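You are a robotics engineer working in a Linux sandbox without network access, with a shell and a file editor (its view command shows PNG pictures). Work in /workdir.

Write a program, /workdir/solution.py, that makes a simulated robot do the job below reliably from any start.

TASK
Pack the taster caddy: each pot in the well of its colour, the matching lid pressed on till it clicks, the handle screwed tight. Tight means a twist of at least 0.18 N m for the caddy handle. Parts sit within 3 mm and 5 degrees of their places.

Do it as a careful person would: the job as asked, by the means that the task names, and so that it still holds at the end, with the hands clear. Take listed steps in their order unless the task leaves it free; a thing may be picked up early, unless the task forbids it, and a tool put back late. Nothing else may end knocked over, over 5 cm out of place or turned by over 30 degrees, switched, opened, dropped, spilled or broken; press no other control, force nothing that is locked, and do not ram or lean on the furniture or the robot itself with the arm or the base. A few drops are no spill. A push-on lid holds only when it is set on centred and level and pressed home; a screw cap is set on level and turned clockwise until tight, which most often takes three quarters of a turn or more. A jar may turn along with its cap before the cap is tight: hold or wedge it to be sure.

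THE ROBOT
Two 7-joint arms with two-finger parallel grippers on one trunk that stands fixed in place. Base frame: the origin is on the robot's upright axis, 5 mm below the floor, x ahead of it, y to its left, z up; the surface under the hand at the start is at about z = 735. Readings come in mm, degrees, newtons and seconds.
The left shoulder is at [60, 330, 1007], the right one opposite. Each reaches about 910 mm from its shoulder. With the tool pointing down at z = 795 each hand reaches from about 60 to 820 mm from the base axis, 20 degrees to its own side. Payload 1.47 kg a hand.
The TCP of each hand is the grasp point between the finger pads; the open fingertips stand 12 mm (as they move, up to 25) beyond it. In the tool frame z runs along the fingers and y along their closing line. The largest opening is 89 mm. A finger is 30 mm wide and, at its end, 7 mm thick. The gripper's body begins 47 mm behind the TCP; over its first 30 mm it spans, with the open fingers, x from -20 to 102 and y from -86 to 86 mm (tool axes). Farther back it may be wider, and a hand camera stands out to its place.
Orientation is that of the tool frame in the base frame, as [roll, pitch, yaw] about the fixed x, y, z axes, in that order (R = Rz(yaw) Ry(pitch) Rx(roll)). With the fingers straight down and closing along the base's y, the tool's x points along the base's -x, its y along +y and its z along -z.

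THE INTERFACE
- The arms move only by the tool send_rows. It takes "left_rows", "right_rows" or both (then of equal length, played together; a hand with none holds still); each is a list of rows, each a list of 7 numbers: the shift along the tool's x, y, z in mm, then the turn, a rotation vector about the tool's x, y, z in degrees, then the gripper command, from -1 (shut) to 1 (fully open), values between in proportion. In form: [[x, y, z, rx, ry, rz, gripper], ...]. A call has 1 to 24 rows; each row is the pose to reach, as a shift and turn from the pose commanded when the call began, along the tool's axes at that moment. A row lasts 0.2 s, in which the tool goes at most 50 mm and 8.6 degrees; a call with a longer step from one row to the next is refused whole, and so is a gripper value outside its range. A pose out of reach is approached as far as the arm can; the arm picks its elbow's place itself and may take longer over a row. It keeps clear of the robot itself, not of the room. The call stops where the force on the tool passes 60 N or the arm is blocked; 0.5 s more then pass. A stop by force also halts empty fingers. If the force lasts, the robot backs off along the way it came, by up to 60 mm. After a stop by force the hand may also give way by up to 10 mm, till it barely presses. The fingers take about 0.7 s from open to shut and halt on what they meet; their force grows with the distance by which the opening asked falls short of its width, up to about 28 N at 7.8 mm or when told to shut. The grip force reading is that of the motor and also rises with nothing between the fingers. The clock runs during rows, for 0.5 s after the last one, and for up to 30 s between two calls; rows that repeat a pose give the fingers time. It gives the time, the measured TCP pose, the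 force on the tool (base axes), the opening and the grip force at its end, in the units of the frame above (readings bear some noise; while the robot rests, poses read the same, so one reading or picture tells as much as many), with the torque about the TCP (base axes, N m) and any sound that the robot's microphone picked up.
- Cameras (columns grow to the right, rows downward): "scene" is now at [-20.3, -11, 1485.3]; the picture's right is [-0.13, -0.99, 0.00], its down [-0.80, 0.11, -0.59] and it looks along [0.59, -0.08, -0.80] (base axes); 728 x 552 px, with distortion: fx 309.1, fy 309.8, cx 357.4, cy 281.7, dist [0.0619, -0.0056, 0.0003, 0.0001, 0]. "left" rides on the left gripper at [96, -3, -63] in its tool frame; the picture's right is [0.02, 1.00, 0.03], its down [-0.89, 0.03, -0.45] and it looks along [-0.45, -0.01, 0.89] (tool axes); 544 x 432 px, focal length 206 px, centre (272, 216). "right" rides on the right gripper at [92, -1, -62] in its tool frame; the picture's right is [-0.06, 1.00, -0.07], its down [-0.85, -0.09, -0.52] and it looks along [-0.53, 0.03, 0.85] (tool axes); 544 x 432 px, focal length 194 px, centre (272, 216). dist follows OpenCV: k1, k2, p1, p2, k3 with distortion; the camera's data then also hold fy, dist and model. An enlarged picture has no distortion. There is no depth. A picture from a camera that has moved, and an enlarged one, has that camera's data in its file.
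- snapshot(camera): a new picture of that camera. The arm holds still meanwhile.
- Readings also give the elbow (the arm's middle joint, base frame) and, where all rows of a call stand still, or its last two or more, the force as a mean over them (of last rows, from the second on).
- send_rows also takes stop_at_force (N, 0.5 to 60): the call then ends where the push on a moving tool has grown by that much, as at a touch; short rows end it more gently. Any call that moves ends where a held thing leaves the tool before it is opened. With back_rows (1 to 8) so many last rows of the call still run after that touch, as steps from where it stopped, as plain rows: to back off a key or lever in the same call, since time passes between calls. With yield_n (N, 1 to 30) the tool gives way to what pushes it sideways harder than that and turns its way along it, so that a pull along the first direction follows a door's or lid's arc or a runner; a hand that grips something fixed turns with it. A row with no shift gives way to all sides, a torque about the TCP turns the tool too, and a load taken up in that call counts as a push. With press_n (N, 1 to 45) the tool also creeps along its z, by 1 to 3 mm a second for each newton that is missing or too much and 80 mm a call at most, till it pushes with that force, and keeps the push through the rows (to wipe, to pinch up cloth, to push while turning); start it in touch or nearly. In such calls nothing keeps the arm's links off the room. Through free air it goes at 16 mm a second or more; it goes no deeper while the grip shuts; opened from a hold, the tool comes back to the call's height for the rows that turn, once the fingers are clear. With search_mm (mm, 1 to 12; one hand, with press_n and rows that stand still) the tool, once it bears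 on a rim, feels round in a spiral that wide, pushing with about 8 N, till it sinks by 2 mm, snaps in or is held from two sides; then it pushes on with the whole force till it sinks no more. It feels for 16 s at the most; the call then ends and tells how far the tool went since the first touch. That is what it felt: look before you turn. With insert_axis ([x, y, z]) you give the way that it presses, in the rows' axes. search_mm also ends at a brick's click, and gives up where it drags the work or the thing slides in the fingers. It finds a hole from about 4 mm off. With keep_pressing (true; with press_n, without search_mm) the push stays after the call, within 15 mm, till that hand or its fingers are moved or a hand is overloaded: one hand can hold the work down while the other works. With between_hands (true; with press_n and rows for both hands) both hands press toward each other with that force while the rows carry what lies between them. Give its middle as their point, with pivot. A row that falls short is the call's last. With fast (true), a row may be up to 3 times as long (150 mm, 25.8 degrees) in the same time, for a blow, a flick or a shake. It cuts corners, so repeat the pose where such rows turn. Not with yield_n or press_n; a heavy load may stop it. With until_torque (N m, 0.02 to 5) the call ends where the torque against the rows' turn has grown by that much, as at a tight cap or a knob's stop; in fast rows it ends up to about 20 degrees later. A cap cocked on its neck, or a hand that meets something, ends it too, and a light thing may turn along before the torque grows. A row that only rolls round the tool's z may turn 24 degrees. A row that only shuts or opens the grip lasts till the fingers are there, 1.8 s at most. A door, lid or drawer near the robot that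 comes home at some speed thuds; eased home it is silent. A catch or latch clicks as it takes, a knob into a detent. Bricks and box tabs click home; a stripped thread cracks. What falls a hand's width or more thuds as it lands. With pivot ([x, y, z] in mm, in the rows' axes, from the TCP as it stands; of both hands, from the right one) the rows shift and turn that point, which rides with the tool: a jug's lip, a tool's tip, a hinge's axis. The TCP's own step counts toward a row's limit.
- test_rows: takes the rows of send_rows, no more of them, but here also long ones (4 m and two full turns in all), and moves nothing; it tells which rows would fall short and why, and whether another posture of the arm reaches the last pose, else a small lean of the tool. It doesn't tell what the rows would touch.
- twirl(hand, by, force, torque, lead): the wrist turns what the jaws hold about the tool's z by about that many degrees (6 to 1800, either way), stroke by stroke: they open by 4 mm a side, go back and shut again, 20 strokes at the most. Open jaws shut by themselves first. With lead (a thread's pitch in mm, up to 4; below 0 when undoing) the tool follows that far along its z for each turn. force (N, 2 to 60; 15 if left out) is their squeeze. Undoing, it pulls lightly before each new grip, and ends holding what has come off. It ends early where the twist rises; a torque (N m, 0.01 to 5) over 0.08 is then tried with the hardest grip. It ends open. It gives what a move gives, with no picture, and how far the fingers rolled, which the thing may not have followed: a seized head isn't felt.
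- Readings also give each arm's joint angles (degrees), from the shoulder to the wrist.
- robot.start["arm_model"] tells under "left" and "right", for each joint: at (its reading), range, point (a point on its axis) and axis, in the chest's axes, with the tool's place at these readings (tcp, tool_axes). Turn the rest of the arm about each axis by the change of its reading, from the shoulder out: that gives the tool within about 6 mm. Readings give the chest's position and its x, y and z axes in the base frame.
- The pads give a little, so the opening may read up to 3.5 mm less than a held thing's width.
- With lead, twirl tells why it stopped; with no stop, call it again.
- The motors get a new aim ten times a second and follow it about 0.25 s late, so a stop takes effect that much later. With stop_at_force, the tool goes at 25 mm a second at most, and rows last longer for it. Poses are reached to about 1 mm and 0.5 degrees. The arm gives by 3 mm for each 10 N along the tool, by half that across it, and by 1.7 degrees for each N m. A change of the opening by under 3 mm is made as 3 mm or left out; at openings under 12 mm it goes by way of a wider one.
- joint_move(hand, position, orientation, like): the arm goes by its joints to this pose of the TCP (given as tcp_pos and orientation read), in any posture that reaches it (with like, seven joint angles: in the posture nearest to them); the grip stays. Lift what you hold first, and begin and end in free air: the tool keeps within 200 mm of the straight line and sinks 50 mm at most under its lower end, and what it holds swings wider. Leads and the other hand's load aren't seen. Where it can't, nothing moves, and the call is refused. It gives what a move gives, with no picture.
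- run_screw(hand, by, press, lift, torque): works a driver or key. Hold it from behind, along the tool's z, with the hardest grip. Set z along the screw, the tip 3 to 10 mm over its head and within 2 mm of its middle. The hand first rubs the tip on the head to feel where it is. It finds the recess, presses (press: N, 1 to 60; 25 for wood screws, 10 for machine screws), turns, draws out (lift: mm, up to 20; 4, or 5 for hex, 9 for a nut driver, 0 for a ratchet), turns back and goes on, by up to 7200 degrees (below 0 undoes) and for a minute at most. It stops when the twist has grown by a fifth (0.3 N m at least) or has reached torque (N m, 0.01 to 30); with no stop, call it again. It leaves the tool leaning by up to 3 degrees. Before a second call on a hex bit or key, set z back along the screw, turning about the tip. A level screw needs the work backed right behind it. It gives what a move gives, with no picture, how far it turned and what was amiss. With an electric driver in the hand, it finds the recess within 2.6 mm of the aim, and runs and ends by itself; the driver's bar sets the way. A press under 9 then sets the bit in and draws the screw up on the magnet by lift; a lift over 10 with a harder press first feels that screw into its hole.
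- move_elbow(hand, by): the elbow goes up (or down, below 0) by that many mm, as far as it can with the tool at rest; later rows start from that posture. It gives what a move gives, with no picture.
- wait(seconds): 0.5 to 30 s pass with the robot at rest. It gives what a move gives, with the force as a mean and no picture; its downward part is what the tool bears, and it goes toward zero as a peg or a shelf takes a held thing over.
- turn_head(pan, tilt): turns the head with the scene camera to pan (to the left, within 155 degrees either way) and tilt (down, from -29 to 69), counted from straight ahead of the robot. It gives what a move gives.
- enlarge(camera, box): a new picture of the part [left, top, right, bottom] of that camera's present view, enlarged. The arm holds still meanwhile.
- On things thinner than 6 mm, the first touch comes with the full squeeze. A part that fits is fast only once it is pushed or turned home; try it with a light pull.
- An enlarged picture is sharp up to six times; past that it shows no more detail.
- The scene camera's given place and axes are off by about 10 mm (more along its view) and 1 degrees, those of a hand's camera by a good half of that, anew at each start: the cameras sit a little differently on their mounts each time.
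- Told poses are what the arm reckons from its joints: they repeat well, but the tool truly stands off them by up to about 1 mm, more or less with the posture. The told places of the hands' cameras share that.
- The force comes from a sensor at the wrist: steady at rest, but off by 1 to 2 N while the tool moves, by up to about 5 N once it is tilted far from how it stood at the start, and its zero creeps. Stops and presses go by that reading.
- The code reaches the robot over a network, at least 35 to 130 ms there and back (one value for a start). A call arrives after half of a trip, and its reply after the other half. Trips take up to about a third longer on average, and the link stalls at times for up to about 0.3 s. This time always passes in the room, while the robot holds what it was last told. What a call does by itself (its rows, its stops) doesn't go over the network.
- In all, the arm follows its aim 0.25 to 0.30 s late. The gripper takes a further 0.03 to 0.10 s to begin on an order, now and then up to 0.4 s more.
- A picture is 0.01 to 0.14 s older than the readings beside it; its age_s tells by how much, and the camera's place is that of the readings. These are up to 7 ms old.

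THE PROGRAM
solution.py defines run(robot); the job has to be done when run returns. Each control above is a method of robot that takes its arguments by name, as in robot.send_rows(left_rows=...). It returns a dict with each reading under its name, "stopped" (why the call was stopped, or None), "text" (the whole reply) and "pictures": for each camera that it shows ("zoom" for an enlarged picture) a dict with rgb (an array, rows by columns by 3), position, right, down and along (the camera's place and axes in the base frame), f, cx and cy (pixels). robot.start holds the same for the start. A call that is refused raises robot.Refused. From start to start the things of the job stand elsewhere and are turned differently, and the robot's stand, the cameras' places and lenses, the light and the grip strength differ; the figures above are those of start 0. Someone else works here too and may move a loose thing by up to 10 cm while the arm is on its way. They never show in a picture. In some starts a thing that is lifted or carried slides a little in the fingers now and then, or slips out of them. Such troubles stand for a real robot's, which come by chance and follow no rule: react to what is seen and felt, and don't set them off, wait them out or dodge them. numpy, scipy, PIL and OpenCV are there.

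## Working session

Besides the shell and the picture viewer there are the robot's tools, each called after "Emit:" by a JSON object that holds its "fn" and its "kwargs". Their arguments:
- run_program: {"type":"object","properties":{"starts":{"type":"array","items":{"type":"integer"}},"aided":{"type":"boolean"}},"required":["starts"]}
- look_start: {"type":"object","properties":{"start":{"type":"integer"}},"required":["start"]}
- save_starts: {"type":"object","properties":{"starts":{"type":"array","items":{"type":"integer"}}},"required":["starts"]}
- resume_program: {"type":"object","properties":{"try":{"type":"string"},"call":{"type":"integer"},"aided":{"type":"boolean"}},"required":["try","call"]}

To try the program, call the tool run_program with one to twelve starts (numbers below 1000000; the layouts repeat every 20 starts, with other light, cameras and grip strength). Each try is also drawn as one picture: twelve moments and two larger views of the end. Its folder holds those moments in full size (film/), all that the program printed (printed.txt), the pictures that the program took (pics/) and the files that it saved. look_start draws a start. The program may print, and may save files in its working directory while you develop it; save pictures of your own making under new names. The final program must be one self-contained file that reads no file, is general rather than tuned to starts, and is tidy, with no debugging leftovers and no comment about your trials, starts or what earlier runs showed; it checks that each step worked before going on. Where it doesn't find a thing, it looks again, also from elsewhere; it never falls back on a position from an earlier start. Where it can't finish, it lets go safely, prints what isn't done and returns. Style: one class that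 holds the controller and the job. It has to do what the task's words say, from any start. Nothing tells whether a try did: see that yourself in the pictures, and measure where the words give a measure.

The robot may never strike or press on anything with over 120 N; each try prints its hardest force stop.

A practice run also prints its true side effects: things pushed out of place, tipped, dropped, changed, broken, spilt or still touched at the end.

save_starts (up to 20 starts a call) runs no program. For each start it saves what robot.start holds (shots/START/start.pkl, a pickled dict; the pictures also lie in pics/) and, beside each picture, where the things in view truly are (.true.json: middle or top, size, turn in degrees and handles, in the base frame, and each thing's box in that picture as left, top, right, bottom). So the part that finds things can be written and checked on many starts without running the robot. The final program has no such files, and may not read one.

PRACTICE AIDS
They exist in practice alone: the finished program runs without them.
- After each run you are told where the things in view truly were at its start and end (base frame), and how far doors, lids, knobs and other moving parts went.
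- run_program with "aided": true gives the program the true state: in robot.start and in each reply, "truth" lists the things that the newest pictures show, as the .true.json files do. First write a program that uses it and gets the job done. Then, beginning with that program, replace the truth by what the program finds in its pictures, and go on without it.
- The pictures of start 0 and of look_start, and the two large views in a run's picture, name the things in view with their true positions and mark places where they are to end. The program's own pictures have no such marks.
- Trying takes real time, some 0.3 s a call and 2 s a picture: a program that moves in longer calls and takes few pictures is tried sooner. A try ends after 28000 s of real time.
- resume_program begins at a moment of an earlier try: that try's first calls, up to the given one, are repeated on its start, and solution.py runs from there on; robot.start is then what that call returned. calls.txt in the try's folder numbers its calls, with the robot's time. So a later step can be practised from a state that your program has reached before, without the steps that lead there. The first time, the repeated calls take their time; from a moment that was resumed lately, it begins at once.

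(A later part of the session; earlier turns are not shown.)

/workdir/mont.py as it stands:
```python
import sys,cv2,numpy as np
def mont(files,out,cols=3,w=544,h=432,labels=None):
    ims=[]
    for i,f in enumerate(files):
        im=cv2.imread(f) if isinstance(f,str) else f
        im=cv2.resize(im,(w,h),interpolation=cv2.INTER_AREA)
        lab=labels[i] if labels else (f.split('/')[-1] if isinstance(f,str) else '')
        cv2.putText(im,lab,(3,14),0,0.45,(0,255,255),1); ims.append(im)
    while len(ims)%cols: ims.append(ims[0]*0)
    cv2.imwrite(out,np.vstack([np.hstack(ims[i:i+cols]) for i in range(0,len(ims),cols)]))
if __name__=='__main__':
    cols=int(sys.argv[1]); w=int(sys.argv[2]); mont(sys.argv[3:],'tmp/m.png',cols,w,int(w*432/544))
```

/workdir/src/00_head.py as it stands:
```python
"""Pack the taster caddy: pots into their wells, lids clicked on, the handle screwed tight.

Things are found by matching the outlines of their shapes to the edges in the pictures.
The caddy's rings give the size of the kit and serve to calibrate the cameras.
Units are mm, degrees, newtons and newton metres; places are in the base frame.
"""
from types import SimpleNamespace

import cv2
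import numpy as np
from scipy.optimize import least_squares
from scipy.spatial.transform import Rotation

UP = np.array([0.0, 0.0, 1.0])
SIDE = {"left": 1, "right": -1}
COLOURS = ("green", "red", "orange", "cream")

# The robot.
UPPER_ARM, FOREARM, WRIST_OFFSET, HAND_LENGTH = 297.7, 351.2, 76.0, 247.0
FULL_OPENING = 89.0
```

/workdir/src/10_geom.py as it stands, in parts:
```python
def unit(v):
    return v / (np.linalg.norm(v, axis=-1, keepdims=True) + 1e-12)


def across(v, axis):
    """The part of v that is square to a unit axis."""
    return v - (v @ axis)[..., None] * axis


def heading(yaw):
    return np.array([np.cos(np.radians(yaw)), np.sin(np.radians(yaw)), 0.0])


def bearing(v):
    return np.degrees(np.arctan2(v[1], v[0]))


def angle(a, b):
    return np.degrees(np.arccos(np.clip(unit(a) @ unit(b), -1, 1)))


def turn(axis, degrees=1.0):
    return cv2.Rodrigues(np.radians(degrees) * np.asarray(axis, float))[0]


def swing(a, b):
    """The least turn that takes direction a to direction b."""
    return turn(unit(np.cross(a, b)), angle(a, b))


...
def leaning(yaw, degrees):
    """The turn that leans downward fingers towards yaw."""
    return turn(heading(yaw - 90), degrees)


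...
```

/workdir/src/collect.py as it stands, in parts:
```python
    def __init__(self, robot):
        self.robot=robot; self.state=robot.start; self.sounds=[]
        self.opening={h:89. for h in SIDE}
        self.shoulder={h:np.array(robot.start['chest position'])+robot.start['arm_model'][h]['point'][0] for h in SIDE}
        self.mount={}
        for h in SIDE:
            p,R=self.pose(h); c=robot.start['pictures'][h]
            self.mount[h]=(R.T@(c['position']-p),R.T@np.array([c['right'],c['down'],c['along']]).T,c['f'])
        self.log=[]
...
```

```bash
cd /workdir; cat >> src/00_head.py <<'EOF'
# The kit at its nominal size. A round part is given along its axis, from its middle: the circles
# that show as edges (height, radius), its sides as pairs of those, and the cylinders (from, to,
# radius) that hide what lies behind them.
SHAPES = {
    "pot": dict(half=28.0, radius=25.0,
                circles=[(-28, 24.7), (-9.5, 25.1), (12.5, 25.1), (28, 24.7)],
                sides=[((-26, 25), (26, 25))], opaque=[(-25, 12, 24.5)]),
    "lid": dict(half=6.0, radius=28.3,
                circles=[(-6, 28.0), (5.3, 27.7)],
                sides=[((-5, 28.2), (4, 28.2))], opaque=[(-6, 5.3, 27.7)]),
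    "handle": dict(half=53.0, radius=17.0,
                   circles=[(-53, 15), (-45, 15), (35, 17), (47, 17), (53, 11)],
                   sides=[((-53, 15), (-45, 15)), ((-44, 9.6), (26, 9.6)), ((27, 10), (35, 17)),
                          ((35, 17), (47, 17)), ((47, 17), (53, 11))],
                   opaque=[(-53, -45, 15), (-45, 53, 9.6), (31, 50, 13.7), (35, 47, 17)]),
}
CADDY_HALF, CADDY_HEIGHT, WELL_PITCH, WELL_DEPTH, STUD_HEIGHT = 85.0, 26.0, 48.0, 16.0, 14.0
RING_INNER, RING_OUTER = 26.0, 34.0
BOARD_THICKNESS = 8.0

EOF
cat > src/11_geom2.py <<'EOF'

def thing(kind, place, axes=np.eye(3), colour=None, score=0.0):
    """A part or the caddy. A part's place is its middle, the caddy's the middle of its top."""
    return SimpleNamespace(kind=kind, place=np.array(place, float), axes=axes, colour=colour, score=score)


def moved(item, **changes):
    return SimpleNamespace(**{**vars(item), **changes})


def circle(height, radius, spacing):
    """Points and tangents of a level circle round the z axis."""
    count = max(8, int(2 * np.pi * radius / spacing))
    a = np.arange(count) * 2 * np.pi / count
    return (np.c_[radius * np.cos(a), radius * np.sin(a), np.full(count, height)],
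            np.c_[-np.sin(a), np.cos(a), np.zeros(count)])


def segment(a, b, spacing):
    """Points and tangents of a straight line."""
    count = max(1, int(np.linalg.norm(b - a) / spacing))
    return a + np.outer((np.arange(count) + 0.5) / count, b - a), np.tile(unit(b - a), (count, 1))


def grid(half_x, half_y, step):
    """Level offsets, rows by columns by 3."""
    x, y = (step * np.arange(-int(half / step), int(half / step) + 1) for half in (half_x, half_y))
    return np.dstack([*np.meshgrid(x, y, indexing="ij"), np.zeros((len(x), len(y)))])


def hidden(points, eye, cylinder):
    """Which points a cylinder (middle, axis, half length, radius) hides from the eye."""
    middle, axis, half, radius = cylinder
    start, ray = points - middle, eye - points
    flat_start, flat_ray = across(start, axis), across(ray, axis)
    a, b = (flat_ray ** 2).sum(-1) + 1e-9, (flat_start * flat_ray).sum(-1)
    root = b * b - a * ((flat_start ** 2).sum(-1) - radius ** 2)
    width = np.sqrt(np.maximum(root, 0))
    ends = (np.array([[-half], [half]]) - start @ axis) / (ray @ axis + 1e-9)
    enter = np.maximum(np.maximum((-b - width) / a, ends.min(0)), 0)
    return (root > 0) & (enter < np.minimum(np.minimum((width - b) / a, ends.max(0)), 1))


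def project(view, points):
    local = (points - view.eye) @ view.axes
    return local[..., :2] * (view.f / np.maximum(local[..., 2:], 1.0)) + view.centre


def framed(view, pixels, margin=3):
    return ((pixels > margin) & (pixels < view.size - 1 - margin)).all(-1)


def sample(image, pixels):
    """Image values at an array (rows by columns by 2) of pixels; zero outside the image."""
    return cv2.remap(image, pixels.astype(np.float32), None, cv2.INTER_LINEAR)


def corrected(view, error):
    """A view with its camera shifted and turned by a six-part error in the camera's own axes."""
    return moved(view, eye=view.eye + view.axes @ error[:3], axes=view.axes @ turn(error[3:]))


def edge_field(view, blur):
    """Edge directions as doubled-angle vectors, about 1 long on any clear edge and spread by blur pixels."""
    blur = round(2 * blur) / 2
    if 0 not in view.fields:
        gx, gy = (cv2.Sobel(view.tone, cv2.CV_32F, *order, scale=0.125) for order in ((1, 0), (0, 1)))
        xx, yy, xy = (gx * gx).sum(2), (gy * gy).sum(2), (gx * gy).sum(2)
        floor = 4 * np.median(xx + yy) + 2e-5
        view.fields[0] = np.dstack([xx - yy, 2 * xy]) / (cv2.dilate(xx + yy, np.ones((3, 3))) + floor)[..., None]
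    if blur not in view.fields:
        view.fields[blur] = cv2.GaussianBlur(view.fields[0], (0, 0), blur) * np.float32(np.hypot(1, blur / 1.3))
    return view.fields[blur]


def normals(view, points, tangents):
    along = unit(project(view, points + 0.1 * tangents) - project(view, points))
    return np.c_[along[:, 1], -along[:, 0]]


def nearest_edges(view, points, tangents, span):
    """For each outline point the likeliest edge within span pixels: its pixel, normal and weight."""
    pixels, normal = project(view, points), normals(view, points, tangents)
    steps = np.arange(-span - 1, span + 1.1, 0.5)
    line = pixels[:, None] + normal[:, None] * steps[:, None]
    beside = normal[:, None, ::-1] * [1, -1]
    profile = sum(sample(view.tone, line + k * beside) for k in (-1.5, 0, 1.5)) / 3
    slope = np.linalg.norm(profile[:, 2:] - profile[:, :-2], axis=2)
    doubled = np.c_[normal[:, 0] ** 2 - normal[:, 1] ** 2, 2 * normal[:, 0] * normal[:, 1]]
    clear = (sample(edge_field(view, 0), line[:, 2:-2]) * doubled[:, None]).sum(2).clip(0)
    left, top, right = slope[:, :-2], slope[:, 1:-1], slope[:, 2:]
    merit = clear * top ** 0.3 * (top >= left) * (top >= right) * np.exp(-(steps[2:-2] / span) ** 2)
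    pick = np.arange(len(points)), merit.argmax(1)
    bulge = np.minimum(left[pick] - 2 * top[pick] + right[pick], -1e-9)
    offset = steps[2:-2][pick[1]] + 0.5 * np.clip(0.5 * (left[pick] - right[pick]) / bulge, -1, 1)
    weight = clear[pick] * (merit[pick] > 0) * (clear[pick] > 0.2) * framed(view, pixels, span + 3)
    return pixels + normal * offset[:, None], normal, weight

EOF
cat > src/40_vision.py <<'EOF'
    # ------------------------------------------------------------------ matching shapes to pictures

    def view(self, camera, picture):
        """A picture with its camera's data, corrected by what is known of the camera's error."""
        u, _, v = np.linalg.svd(np.array([picture["right"], picture["down"], picture["along"]]).T)
        rgb = cv2.GaussianBlur(picture["rgb"].astype(np.float32), (0, 0), 0.8)
        log = np.log(rgb + 25)
        tone = 1.6 * log - log.mean(2, keepdims=True)
        view = SimpleNamespace(camera=camera, rgb=rgb, tone=tone, fields={}, f=picture["f"], axes=u @ v,
                               eye=np.array(picture["position"], float), size=np.array(rgb.shape[1::-1]),
                               centre=np.array([picture["cx"], picture["cy"]]) - 0.5, screens=[])
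        return corrected(view, self.camera_error[camera])

    def cylinders(self, item, grown):
        """The opaque cylinders of a part."""
        s, axis = self.scale, item.axes[:, 2]
        return [(item.place + axis * s * (low + high) / 2, axis, s * (high - low) / 2 + grown, s * radius + grown)
                for low, high, radius in SHAPES[item.kind]["opaque"]]

    def outline(self, item, view, spacing, others=None):
        """The points and tangents of a thing's edges that face a camera. With a list of other
        things, leaves out what they or the fingers hide, and what is outside the picture."""
        if item.kind == "caddy":
            corners = [np.sqrt(2) * heading(45 + 90 * k) for k in range(5)]
            curves = [segment(a * CADDY_HALF, b * CADDY_HALF, spacing) for a, b in zip(corners, corners[1:])]
            ring, tangents = circle(0, RING_OUTER, spacing)
            curves += [(ring + WELL_PITCH * corner, tangents) for corner in corners[:4]]
            screens = []
        else:
            shape, eye = SHAPES[item.kind], (view.eye - item.place) @ item.axes / self.scale
            curves = [circle(height, radius, spacing) for height, radius in shape["circles"]]
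            for (h0, r0), (h1, r1) in shape["sides"]:
                graze = (r0 + (r1 - r0) * (eye[2] - h0) / (h1 - h0)) / np.hypot(*eye[:2])
                for side in (-1, 1) if abs(graze) < 0.95 else ():
                    out = heading(bearing(eye) + side * np.degrees(np.arccos(graze)))
                    curves.append(segment(r0 * out + h0 * UP, r1 * out + h1 * UP, spacing))
            screens = self.cylinders(item, -0.4)
        points = np.vstack([c[0] for c in curves]) @ item.axes.T * self.scale + item.place
        tangents = np.vstack([c[1] for c in curves]) @ item.axes.T
        seen = np.ones(len(points), bool)
        if others is not None:
            screens = screens + view.screens + [c for other in others for c in self.cylinders(other, 1.0)]
            seen = framed(view, project(view, points))
        for screen in screens:
            seen &= ~hidden(points, view.eye, screen)
        return points[seen], tangents[seen]

    def match(self, item, views, shifts=np.zeros((1, 3)), slack=0.3, others=None):
        """How well a thing's outline lies on edges, give or take slack mm, at each of some shifts."""
        total, count = np.zeros(len(shifts)), 0
        for view in views:
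            points, tangents = self.outline(item, view, np.clip(4 * slack, 2, 8), others)
            if len(points) < 8:
                continue
            n = normals(view, points, tangents)
            doubled = np.c_[n[:, 0] ** 2 - n[:, 1] ** 2, 2 * n[:, 0] * n[:, 1]].astype(np.float32)
            field = edge_field(view, slack * view.f / np.linalg.norm(item.place - view.eye))
            local, steps = ((v @ view.axes).astype(np.float32) for v in (points - view.eye, shifts))
            for i in range(0, len(shifts), 2000):
                x, y, z = (steps[i:i + 2000, None, k] + local[:, k] for k in range(3))
                zoom = np.float32(view.f) / np.maximum(z, 1)
                found = cv2.remap(field, x * zoom + np.float32(view.centre[0]), y * zoom + np.float32(view.centre[1]),
                                  cv2.INTER_LINEAR)
                agreement = found[..., 0] * doubled[:, 0] + found[..., 1] * doubled[:, 1]
                total[i:i + 2000] += agreement.clip(-0.3, 1).sum(1)
            count += len(points)
        return total / max(count, 1)

    def fit(self, item, views, spans, freedom, others=(), prior=None):
        """Pull a thing's outline onto the nearest edges, searching the given spans (mm) in turn.

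        freedom holds the expected errors, zero for fixed, of the shift (3) and turn (3) in the axes of
        the prior and, to calibrate, of the size in percent and the camera's shift (3) and turn (3).
        Gives the fitted thing and those last seven values."""
        prior = prior or item
        sigma = np.r_[freedom, np.zeros(13 - len(freedom))]
        free = np.flatnonzero(sigma)
        x = np.r_[(item.place - prior.place) @ prior.axes,
                  Rotation.from_matrix(prior.axes.T @ item.axes).as_rotvec(degrees=True), np.zeros(7)]

        def posed(x):
            return moved(item, place=prior.place + prior.axes @ x[:3], axes=prior.axes @ turn(x[3:6]))

        def misses(x, pairs):
            at = posed(x)
            return np.concatenate([
                ((project(corrected(view, x[7:]), at.place + local @ at.axes.T * (1 + x[6] / 100)) - edge)
                 * normal).sum(1) * pixel for view, local, edge, normal, pixel in pairs])

        for span in spans:
            at, pairs, weights = posed(x), [], []
            for view in views:
                seen_from = corrected(view, x[7:])
                points, tangents = self.outline(at, seen_from, 2.0, others)
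                if len(points) < 8:
                    continue
                pixel = (at.place - view.eye) @ view.axes[:, 2] / view.f
                grown = at.place + (points - at.place) * (1 + x[6] / 100)
                edge, normal, weight = nearest_edges(seen_from, grown, tangents, max(span / pixel, 1.5))
                pairs.append((view, (points - at.place) @ at.axes, edge, normal, pixel))
                weights.append(weight)
            for _ in range(3 if pairs else 0):
                miss = misses(x, pairs)
                slopes = np.array([misses(x + 0.01 * np.eye(13)[k], pairs) - miss for k in free]).T * 100
                weight = np.concatenate(weights) / (1 + (3 * miss / span) ** 2)
                x[free] -= np.linalg.solve(slopes.T @ (slopes * weight[:, None]) + np.diag(sigma[free] ** -2.0),
                                           slopes.T @ (weight * miss) + x[free] / sigma[free] ** 2)
        result = posed(x)
        result.score = self.match(result, views, others=others)[0]
        return result, x[6:]

    def peaks(self, guesses, views, half, step, keep, others=None):
        """The best matches of some guesses, each slid about by up to half (x, y); best first."""
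        found = []
        shifts = grid(*half, step)
        for guess in guesses:
            score = self.match(guess, views, shifts.reshape(-1, 3), 0.5 * step, others).reshape(shifts.shape[:2])
            tops = np.argwhere(score >= cv2.dilate(score, np.ones((5, 5))))
            for i, j in tops[np.argsort(-score[tuple(tops.T)])[:keep]]:
                found.append(moved(guess, place=guess.place + shifts[i, j], score=score[i, j]))
        return sorted(found, key=lambda item: -item.score)[:keep]

EOF
cat > dev.py <<'EOF'
import pickle,glob,re,numpy as np,cv2,time,sys
from mont import mont
np.set_printoptions(suppress=True,precision=2,linewidth=200)
def source():
    fs=sorted(glob.glob('src/[0-9]*.py')); s=''
    for f in fs:
        if f>='src/3' and 'class ' not in s: s+='\nclass CaddyPacker:\n'
        s+=open(f).read()
    return s
exec(compile(source(),'built','exec'))
def load(d):
    L=pickle.load(open(d+'/log.pkl','rb'))
    fs=sorted(f for f in glob.glob(d+'/pics/*.png') if '/000_' not in f)
    assert len(fs)==len(L),(len(fs),len(L))
    for v,f in zip(L,fs): v['rgb']=cv2.imread(f)[...,::-1]; v['file']=f
    return L
def bare():
    s=CaddyPacker.__new__(CaddyPacker); s.scale=1.0; s.camera_error={c:np.zeros(6) for c in ('scene','left','right')}; return s
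def tr(v,n):
    for t in v['truth']:
        if t['name']==n: return t
def draw(s,view,items,others=()):
    im=np.ascontiguousarray(view.rgb[...,::-1]*1.3).clip(0,255).astype(np.uint8)
    for it in items:
        for u in project(view,s.outline(it,view,3,others)[0]): cv2.circle(im,(int(round(u[0])),int(round(u[1]))),1,(255,255,0),-1)
    return im
RUNS=sorted(glob.glob('runs/009_*')+glob.glob('runs/010_*'),key=lambda d:int(d.split('start')[1]))
EOF
cat > t_cal.py <<'EOF'
from dev import *
out={}
for d in RUNS:
    L=load(d)
    for h in SIDE:
        s=bare(); V=[v for v in L if v['camera']==h and v['tag']=='taster caddy']; t=tr(L[0],'taster caddy')
        if d.endswith('t6') and h=='right': continue
        S=t['size'][0]/170; T=np.r_[t['centre'][:2],np.mean(t['foot_top_z']+t['centre'][2:])+6*S]
        views=[s.view(h,v) for v in V]; t0=time.time()
        c=thing('caddy',T+[2,2,-3],turn(UP,t['yaw']+1)); s.scale=S*1.015
        c,x=s.fit(c,views,[8,8,6,4,3,2,1.2,1.2],[50,50,50,0,0,20,10,5,5,6,.6,.6,.6])
        s.scale*=1+x[0]/100; s.camera_error[h]=x[1:]; views=[s.view(h,v) for v in V]
        print(d[9:],h,c.place-T,round(bearing(c.axes[:,0])-t['yaw'],1),round(s.scale*170-t['size'][0],1),x[1:],np.array([s.match(c,[v],others=[])[0] for v in views]),round(time.time()-t0,1))
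        out[d,h]=(s.scale,x[1:],c)
pickle.dump(out,open('tmp/cal.pkl','wb'))
EOF
python3 t_cal.py
```

```text
start0 left [ 1.09  0.16 -1.46] 0.7 0.2 [ 3.98 -2.88  5.97  0.44 -0.18 -0.4 ] [0.87 0.87 0.84 0.87] 0.3
start0 right [ 0.6  -0.27 -1.38] 1.1 0.1 [ 1.13 -1.86  7.93  0.17  0.11 -0.39] [0.88 0.88 0.88 0.89] 0.3
start1 left [-0.22 -0.51 -0.41] -0.3 0.5 [ 6.62 -2.4  -2.5   0.24  0.34 -0.52] [0.87 0.88 0.83 0.86] 0.3
start1 right [ 0.32 -0.5  -0.62] -0.2 -0.5 [-5.46  0.56 -0.17 -0.5  -0.22 -0.06] [0.87 0.88 0.87 0.87] 0.3
start2 left [ 0.24  0.65 -3.17] -0.9 0.4 [ 5.33 -3.36  1.84  0.54 -0.48  1.08] [0.86 0.83 0.83 0.85] 0.3
start2 right [ 0.67  0.82 -0.99] 0.3 -1.8 [ 0.68  1.27  2.59  1.47 -0.05 -0.05] [0.87 0.87 0.84 0.87] 0.3
start3 left [-0.83  0.66 -5.51] 1.3 2.8 [ 5.57 -2.39  1.25 -0.48 -0.58 -0.8 ] [0.76 0.83 0.68 0.82] 0.3
start3 right [-0.44  0.06 -0.9 ] 0.0 0.4 [ 3.91 -0.52  3.8   0.32  0.02  0.74] [0.86 0.85 0.85 0.86] 0.3
start4 left [-1.22  0.94 -1.41] 1.5 1.0 [  4.26  -4.82 -12.    -0.44   0.79  -1.33] [0.84 0.86 0.82 0.8 ] 0.3
start4 right [ 0.03 -0.97 -0.28] -0.2 0.6 [-2.55 -2.53  4.48 -0.52  0.02  0.87] [0.87 0.86 0.85 0.86] 0.3
start5 left [-0.28  0.44 -1.32] -0.8 -1.0 [ 5.68  1.37  3.99  0.32 -0.49  0.39] [0.87 0.86 0.83 0.85] 0.3
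start5 right [ 0.4  -0.41 -4.17] 1.1 -1.6 [-0.12 -5.39 10.7   0.5   0.95 -1.24] [0.86 0.88 0.87 0.83] 0.3
start6 left [ 0.62  0.37 -0.47] -0.4 2.1 [ 3.63 -2.66  2.22 -0.11 -0.36  0.24] [0.85 0.84 0.84 0.84] 0.3
start7 left [-0.28  0.04  0.04] -0.6 -0.1 [ 2.8   6.15 -5.7   0.09 -0.25  0.27] [0.84 0.83 0.86 0.85] 0.3
start7 right [ 0.8  -0.01 -0.01] 0.4 -1.8 [  3.33   3.07 -12.11   0.72   0.15  -0.24] [0.86 0.85 0.83 0.86] 0.3
start8 left [-0.83 -0.65 -2.03] -0.4 -1.5 [ 3.26 -0.83  1.84 -0.44 -0.77  0.42] [0.88 0.87 0.83 0.86] 0.3
start8 right [-1.03 -0.4  -0.02] -0.3 0.7 [-3.48  4.    0.02 -0.22 -0.11  0.14] [0.88 0.88 0.85 0.87] 0.3
start9 left [-0.56  0.78 -0.57] 0.7 1.3 [ 1.52 -0.8   7.66 -0.3   0.22 -0.31] [0.86 0.86 0.87 0.86] 0.3
start9 right [-0.06  0.23 -0.02] -0.1 1.6 [ 0.44 -3.35 10.78  0.53  0.12  0.24] [0.86 0.87 0.86 0.86] 0.3
start12 left [-1.2   0.14 -1.06] 0.1 1.8 [ 8.42 -1.03  0.48  0.19 -0.07 -0.33] [0.83 0.83 0.84 0.82] 0.3
start12 right [-0.99  0.15 -1.02] 0.0 -0.0 [-7.77  2.28  2.08 -0.21  0.32  0.1 ] [0.87 0.85 0.84 0.84] 0.3
start15 left [ 0.08  0.72 -2.07] -0.7 1.2 [ 3.78  1.66  1.4  -0.2  -0.46  1.03] [0.89 0.87 0.85 0.86] 0.3
start15 right [-0.53  0.99 -0.43] 0.5 -0.1 [-0.47  4.72  4.22  0.14 -0.26  0.1 ] [0.87 0.87 0.85 0.87] 0.3
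start17 left [ 0.3   0.83 -0.43] -0.3 0.5 [ 3.52  1.43  0.54 -0.    0.08  1.04] [0.85 0.85 0.81 0.8 ] 0.3
start17 right [ 0.26 -0.02 -1.66] 0.5 0.0 [-5.29 -0.8   1.94  0.54  0.02  0.3 ] [0.77 0.81 0.76 0.8 ] 0.3
start19 left [-0.57  0.09 -0.39] 0.6 0.5 [-3.19 -0.43 -7.27 -0.72  0.01  0.15] [0.85 0.86 0.85 0.85] 0.3
start19 right [-0.75 -0.42 -0.17] 0.7 -0.9 [-1.3   4.63  7.14  0.57  0.13 -0.27] [0.78 0.87 0.87 0.84] 0.3
```

```bash
cd /workdir
cat > src/41_find.py <<'EOF'
    def tints(self, item, views, others=()):
        """Colours seen on a part: on a lid's top, a pot's label or the handle's shaft."""
        found = []
        for view in views:
            if item.kind == "lid":
                local = np.vstack([circle(6, radius, 4)[0] for radius in (8, 16, 23)])
            elif item.kind == "pot":
                local = np.vstack([circle(height, 25, 2)[0] for height in (-7, 10)])
            else:
                local = segment(-40 * UP, 45 * UP, 2)[0]
            points = item.place + self.scale * local @ item.axes.T
            seen = framed(view, project(view, points))
            if item.kind == "pot":
                facing = (unit(across(points - item.place, item.axes[:, 2])) * unit(view.eye - points)).sum(1)
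                seen &= facing > 0.6 * facing.max()
            for screen in view.screens + [c for other in others for c in self.cylinders(other, 1.0)]:
                seen &= ~hidden(points, view.eye, screen)
            found.append(sample(view.rgb, project(view, points)[None])[0][seen])
        return np.vstack(found)

    def attitudes(self, item):
        """The ways in which a part may rest, starting from a rough idea of it."""
        axis = item.axes[:, 2]
        if abs(axis[2]) < 0.6:
            return [moved(item, axes=swing(UP, heading(yaw))) for yaw in range(0, 360, 8)]
        upright = swing(heading(0), np.sign(axis[2]) * UP) @ swing(UP, heading(0))
        leans = [np.eye(3)] + [leaning(yaw, 12) for yaw in range(0, 360, 60) if item.kind != "handle"]
        return [item] + [moved(item, axes=lean @ upright) for lean in leans]

    def pin_down(self, item, views, half, others=()):
        """The best fit of a part to close views, within half mm of a rough idea of it."""
        guesses = [moved(guess, place=guess.place + rise * UP) for guess in self.attitudes(item) for rise in (-4, 4)]
        fits = [self.fit(guess, views, (5, 3, 2, 1.2, 1), (30, 30, 30, 20, 20, 0), others)[0]
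                for guess in self.peaks(guesses, views, (half, half), 3.0, 4, others)]
        return max(fits, key=lambda fit: fit.score)

EOF
cat > t_cal.py <<'EOF'
from dev import *
out={}
for d in RUNS:
    L=load(d)
    for h in SIDE:
        s=bare(); V=[v for v in L if v['camera']==h and v['tag']=='taster caddy']; t=tr(L[0],'taster caddy')
        if d.endswith('t6') and h=='right': continue
        S=t['size'][0]/170; T=np.r_[t['centre'][:2],np.mean(t['foot_top_z']+t['centre'][2:])+6*S]
        views=[s.view(h,v) for v in V]
        c=thing('caddy',T,turn(UP,t['yaw'])); s.scale=S
        c,x=s.fit(c,views,[8,8,6,4,3,2,1.2,1.2],[.3,.3,.02,0,0,.02,.02,5,5,6,.6,.6,.6])
        out[d,h]=(S*(1+x[0]/100),x[1:],c)
pickle.dump(out,open('tmp/cal.pkl','wb'))
EOF
python3 t_cal.py
cat > t_item.py <<'EOF'
from dev import *
cal=pickle.load(open('tmp/cal.pkl','rb')); rng=np.random.default_rng(0)
R={k:[] for k in SHAPES}; CR={}; bad=[]; labs=[]; fits={}
for d in RUNS:
    L=load(d)
    for h in SIDE:
        if (d,h) not in cal: continue
        s=bare(); s.scale,s.camera_error[h],c=cal[d,h]
        for n in sorted({v['tag'] for v in L if v['camera']==h}-{'taster caddy'}):
            V=[v for v in L if v['camera']==h and v['tag']==n]; t=tr(V[-1],n); k='handle' if 'handle' in n else 'lid' if 'lid' in n else 'pot'
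            if t is None: continue
            views=[s.view(h,v) for v in V]; T=np.array(t['centre']); t0=time.time()
            z=c.place[2]-26*s.scale+4+s.scale*(16 if k=='handle' else SHAPES[k]['half'])
            g=thing(k,np.r_[T[:2]+rng.uniform(-12,12,2),z],swing(UP,heading(0)) if k=='handle' else np.eye(3))
            f=s.pin_down(g,views,24); fits[d,n]=f
            row=np.r_[f.place-T,angle(f.axes[:,2],UP)-t['tilt'],f.score,time.time()-t0]; R[k].append(row)
            if np.abs(row[:3]).max()>2.2 or abs(row[3])>2.5:
                print(d,n,row,t['tilt']); bad+=[draw(s,v,[f]) for v in views]; labs+=[d[9:]+n]*2
            else:
                keep=dict(SHAPES[k])
                for i,cc in enumerate(keep['circles']+keep['sides']):
                    isc=i<len(keep['circles']); A=[];B=[]
                    SHAPES[k].update(circles=[cc] if isc else [],sides=[] if isc else [cc])
                    for v in views:
                        P,Tn=s.outline(f,v,1,[])
                        if len(P)<4: continue
                        px=(f.place-v.eye)@v.axes[:,2]/v.f; e,nn,w=nearest_edges(v,P,Tn,1.5/px); u=project(v,P); ax=f.axes[:,2]
                        J=np.c_[((project(v,P+ax*s.scale)-u)*nn).sum(1),((project(v,P+unit(across(P-f.place,ax))*s.scale)-u)*nn).sum(1)]
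                        CR.setdefault((k,cc),[]).append(np.c_[J*px,((e-u)*nn).sum(1)*px,w])
                SHAPES[k].update(keep)
for k,r in R.items(): r=np.array(r); print(k,len(r),'med',np.median(r,0),'sd',r.std(0),'minscore',r[:,4].min())
for key,a in CR.items():
    a=np.vstack(a); x=least_squares(lambda x:np.r_[(a[:,:2]@x-a[:,2])*a[:,3],x*.5],[0,0],loss='cauchy',f_scale=.25).x; print(key,'dh,dr',x,'w',round(a[:,3].mean(),2))
pickle.dump(fits,open('tmp/fits.pkl','wb'))
if bad: mont(bad[:12],'tmp/m.png',4,400,318,labs)
EOF
python3 t_item.py
```

```text
runs/010_start1 cream pot lid [-0.96 -0.86  0.62  2.62  0.55  0.11] 0
runs/010_start1 orange pot lid [-0.73 -0.59  0.32  2.73  0.72  0.11] 0
runs/010_start3 cream pot lid [-1.75  0.42 -0.59  3.03  0.49  0.12] 0
runs/010_start3 red pot lid [-0.45  0.2  -0.74  2.55  0.65  0.11] 9
runs/010_start3 green pot lid [0.41 0.2  0.6  2.71 0.62 0.12] 0
runs/010_start3 orange pot lid [-0.01  0.2   0.25  3.31  0.65  0.13] 0
runs/010_start4 green pot lid [-1.59  0.9   0.7   2.73  0.71  0.12] 0
runs/010_start4 red pot lid [-1.34  1.14  0.01  3.1   0.67  0.12] 0
runs/010_start5 orange pot lid [ 0.01 -0.03  0.04  2.64  0.76  0.12] 0
runs/010_start5 red pot lid [-0.56  0.34  0.44  3.43  0.73  0.12] 10
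runs/010_start5 green pot lid [ 0.35 -0.18 -0.78  2.74  0.72  0.12] 0
runs/010_start8 green pot lid [-0.76 -0.06  0.26  2.58  0.67  0.12] 0
runs/010_start9 green pot lid [-0.63 -0.1  -0.56  3.62  0.69  0.13] 11
runs/010_start9 orange pot lid [-0.66 -0.74 -0.55  4.26  0.61  0.11] 0
runs/010_start9 red pot lid [-0.97 -0.43 -0.27  2.54  0.62  0.11] 0Traceback (most recent call last):
  File "/workdir/t_item.py", line 25, in <module>
    P,Tn=s.outline(f,v,1,[])
         ~~~~~~~~~^^^^^^^^^^
  File "built", line 306, in outline
    return _nx.concatenate(arrs, 0, dtype=dtype, casting=casting)
           ~~~~~~~~~~~~~~~^^^^^^^^^^^^^^^^^^^^^^^^^^^^^^^^^^^^^^^
ValueError: need at least one array to concatenate
```

```bash
cd /workdir && ls && ls src runs | head -80 && cat dev.py && for f in src/0*.py src/1*.py; do echo "=== $f"; cat $f; done
```

```text
all.txt
base.py
dev.py
lst.py
meas.py
mont.py
pics
runs
shots
solution.py
src
start0
t_cal.py
t_item.py
tmp
runs:
002_start0
003_start0
004_start0
006_start0
007_start0
008_start0
009_start19
009_start7
010_start0
010_start1
010_start12
010_start15
010_start17
010_start2
010_start3
010_start4
010_start5
010_start6
010_start8
010_start9

src:
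00_head.py
10_geom.py
11_geom2.py
30_motion.py
40_vision.py
41_find.py
collect.py
import pickle,glob,re,numpy as np,cv2,time,sys
from mont import mont
np.set_printoptions(suppress=True,precision=2,linewidth=200)
def source():
    fs=sorted(glob.glob('src/[0-9]*.py')); s=''
    for f in fs:
        if f>='src/3' and 'class ' not in s: s+='\nclass CaddyPacker:\n'
        s+=open(f).read()
    return s
exec(compile(source(),'built','exec'))
def load(d):
    L=pickle.load(open(d+'/log.pkl','rb'))
    fs=sorted(f for f in glob.glob(d+'/pics/*.png') if '/000_' not in f)
    assert len(fs)==len(L),(len(fs),len(L))
    for v,f in zip(L,fs): v['rgb']=cv2.imread(f)[...,::-1]; v['file']=f
    return L
def bare():
    s=CaddyPacker.__new__(CaddyPacker); s.scale=1.0; s.camera_error={c:np.zeros(6) for c in ('scene','left','right')}; return s
def tr(v,n):
    for t in v['truth']:
        if t['name']==n: return t
def draw(s,view,items,others=()):
    im=np.ascontiguousarray(view.rgb[...,::-1]*1.3).clip(0,255).astype(np.uint8)
    for it in items:
        for u in project(view,s.outline(it,view,3,others)[0]): cv2.circle(im,(int(round(u[0])),int(round(u[1]))),1,(255,255,0),-1)
    return im
RUNS=sorted(glob.glob('runs/009_*')+glob.glob('runs/010_*'),key=lambda d:int(d.split('start')[1]))
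=== src/00_head.py
"""Pack the taster caddy: pots into their wells, lids clicked on, the handle screwed tight.

Things are found by matching the outlines of their shapes to the edges in the pictures.
The caddy's rings give the size of the kit and serve to calibrate the cameras.
Units are mm, degrees, newtons and newton metres; places are in the base frame.
"""
from types import SimpleNamespace

import cv2
import numpy as np
from scipy.optimize import least_squares
from scipy.spatial.transform import Rotation

UP = np.array([0.0, 0.0, 1.0])
SIDE = {"left": 1, "right": -1}
COLOURS = ("green", "red", "orange", "cream")

# The robot.
UPPER_ARM, FOREARM, WRIST_OFFSET, HAND_LENGTH = 297.7, 351.2, 76.0, 247.0
FULL_OPENING = 89.0

# The kit at its nominal size. A round part is given along its axis, from its middle: the circles
# that show as edges (height, radius), its sides as pairs of those, and the cylinders (from, to,
# radius) that hide what lies behind them.
SHAPES = {
    "pot": dict(half=28.0, radius=25.0,
                circles=[(-28, 24.7), (-9.5, 25.1), (12.5, 25.1), (28, 24.7)],
                sides=[((-26, 25), (26, 25))], opaque=[(-25, 12, 24.5)]),
    "lid": dict(half=6.0, radius=28.3,
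                circles=[(-6, 28.0), (5.3, 27.7)],
                sides=[((-5, 28.2), (4, 28.2))], opaque=[(-6, 5.3, 27.7)]),
    "handle": dict(half=53.0, radius=17.0,
                   circles=[(-53, 15), (-45, 15), (35, 17), (47, 17), (53, 11)],
                   sides=[((-53, 15), (-45, 15)), ((-44, 9.6), (26, 9.6)), ((27, 10), (35, 17)),
                          ((35, 17), (47, 17)), ((47, 17), (53, 11))],
                   opaque=[(-53, -45, 15), (-45, 53, 9.6), (31, 50, 13.7), (35, 47, 17)]),
}
CADDY_HALF, CADDY_HEIGHT, WELL_PITCH, WELL_DEPTH, STUD_HEIGHT = 85.0, 26.0, 48.0, 16.0, 14.0
RING_INNER, RING_OUTER = 26.0, 34.0
BOARD_THICKNESS = 8.0

=== src/10_geom.py

def unit(v):
    return v / (np.linalg.norm(v, axis=-1, keepdims=True) + 1e-12)


def across(v, axis):
    """The part of v that is square to a unit axis."""
    return v - (v @ axis)[..., None] * axis


def heading(yaw):
    return np.array([np.cos(np.radians(yaw)), np.sin(np.radians(yaw)), 0.0])


def bearing(v):
    return np.degrees(np.arctan2(v[1], v[0]))


def angle(a, b):
    return np.degrees(np.arccos(np.clip(unit(a) @ unit(b), -1, 1)))


def turn(axis, degrees=1.0):
    return cv2.Rodrigues(np.radians(degrees) * np.asarray(axis, float))[0]


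def swing(a, b):
    """The least turn that takes direction a to direction b."""
    return turn(unit(np.cross(a, b)), angle(a, b))


def pointing_down(yaw):
    """Tool axes with the fingers down and the hand's camera looking towards yaw."""
    return turn(UP, yaw) @ np.diag([-1.0, 1.0, -1.0])


def leaning(yaw, degrees):
    """The turn that leans downward fingers towards yaw."""
    return turn(heading(yaw - 90), degrees)


def finger_length(opening):
    """How far the fingertips stand beyond the TCP."""
    return np.interp(opening, [0, 20, 35, 50, 62, 75, 89], [24.1, 25.2, 24.5, 22.8, 20.5, 17.4, 12.2])

=== src/11_geom2.py

def thing(kind, place, axes=np.eye(3), colour=None, score=0.0):
    """A part or the caddy. A part's place is its middle, the caddy's the middle of its top."""
    return SimpleNamespace(kind=kind, place=np.array(place, float), axes=axes, colour=colour, score=score)


def moved(item, **changes):
    return SimpleNamespace(**{**vars(item), **changes})


def circle(height, radius, spacing):
    """Points and tangents of a level circle round the z axis."""
    count = max(8, int(2 * np.pi * radius / spacing))
    a = np.arange(count) * 2 * np.pi / count
    return (np.c_[radius * np.cos(a), radius * np.sin(a), np.full(count, height)],
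            np.c_[-np.sin(a), np.cos(a), np.zeros(count)])


def segment(a, b, spacing):
    """Points and tangents of a straight line."""
    count = max(1, int(np.linalg.norm(b - a) / spacing))
    return a + np.outer((np.arange(count) + 0.5) / count, b - a), np.tile(unit(b - a), (count, 1))


def grid(half_x, half_y, step):
    """Level offsets, rows by columns by 3."""
    x, y = (step * np.arange(-int(half / step), int(half / step) + 1) for half in (half_x, half_y))
    return np.dstack([*np.meshgrid(x, y, indexing="ij"), np.zeros((len(x), len(y)))])


def hidden(points, eye, cylinder):
    """Which points a cylinder (middle, axis, half length, radius) hides from the eye."""
    middle, axis, half, radius = cylinder
    start, ray = points - middle, eye - points
    flat_start, flat_ray = across(start, axis), across(ray, axis)
    a, b = (flat_ray ** 2).sum(-1) + 1e-9, (flat_start * flat_ray).sum(-1)
    root = b * b - a * ((flat_start ** 2).sum(-1) - radius ** 2)
    width = np.sqrt(np.maximum(root, 0))
    ends = (np.array([[-half], [half]]) - start @ axis) / (ray @ axis + 1e-9)
    enter = np.maximum(np.maximum((-b - width) / a, ends.min(0)), 0)
    return (root > 0) & (enter < np.minimum(np.minimum((width - b) / a, ends.max(0)), 1))


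def project(view, points):
    local = (points - view.eye) @ view.axes
    return local[..., :2] * (view.f / np.maximum(local[..., 2:], 1.0)) + view.centre


def framed(view, pixels, margin=3):
    return ((pixels > margin) & (pixels < view.size - 1 - margin)).all(-1)


def sample(image, pixels):
    """Image values at an array (rows by columns by 2) of pixels; zero outside the image."""
    return cv2.remap(image, pixels.astype(np.float32), None, cv2.INTER_LINEAR)


def corrected(view, error):
    """A view with its camera shifted and turned by a six-part error in the camera's own axes."""
    return moved(view, eye=view.eye + view.axes @ error[:3], axes=view.axes @ turn(error[3:]))


def edge_field(view, blur):
    """Edge directions as doubled-angle vectors, about 1 long on any clear edge and spread by blur pixels."""
    blur = round(2 * blur) / 2
    if 0 not in view.fields:
        gx, gy = (cv2.Sobel(view.tone, cv2.CV_32F, *order, scale=0.125) for order in ((1, 0), (0, 1)))
        xx, yy, xy = (gx * gx).sum(2), (gy * gy).sum(2), (gx * gy).sum(2)
        floor = 4 * np.median(xx + yy) + 2e-5
        view.fields[0] = np.dstack([xx - yy, 2 * xy]) / (cv2.dilate(xx + yy, np.ones((3, 3))) + floor)[..., None]
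    if blur not in view.fields:
        view.fields[blur] = cv2.GaussianBlur(view.fields[0], (0, 0), blur) * np.float32(np.hypot(1, blur / 1.3))
    return view.fields[blur]


def normals(view, points, tangents):
    along = unit(project(view, points + 0.1 * tangents) - project(view, points))
    return np.c_[along[:, 1], -along[:, 0]]


def nearest_edges(view, points, tangents, span):
    """For each outline point the likeliest edge within span pixels: its pixel, normal and weight."""
    pixels, normal = project(view, points), normals(view, points, tangents)
    steps = np.arange(-span - 1, span + 1.1, 0.5)
    line = pixels[:, None] + normal[:, None] * steps[:, None]
    beside = normal[:, None, ::-1] * [1, -1]
    profile = sum(sample(view.tone, line + k * beside) for k in (-1.5, 0, 1.5)) / 3
    slope = np.linalg.norm(profile[:, 2:] - profile[:, :-2], axis=2)
    doubled = np.c_[normal[:, 0] ** 2 - normal[:, 1] ** 2, 2 * normal[:, 0] * normal[:, 1]]
    clear = (sample(edge_field(view, 0), line[:, 2:-2]) * doubled[:, None]).sum(2).clip(0)
    left, top, right = slope[:, :-2], slope[:, 1:-1], slope[:, 2:]
    merit = clear * top ** 0.3 * (top >= left) * (top >= right) * np.exp(-(steps[2:-2] / span) ** 2)
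    pick = np.arange(len(points)), merit.argmax(1)
    bulge = np.minimum(left[pick] - 2 * top[pick] + right[pick], -1e-9)
    offset = steps[2:-2][pick[1]] + 0.5 * np.clip(0.5 * (left[pick] - right[pick]) / bulge, -1, 1)
    weight = clear[pick] * (merit[pick] > 0) * (clear[pick] > 0.2) * framed(view, pixels, span + 3)
    return pixels + normal * offset[:, None], normal, weight
```

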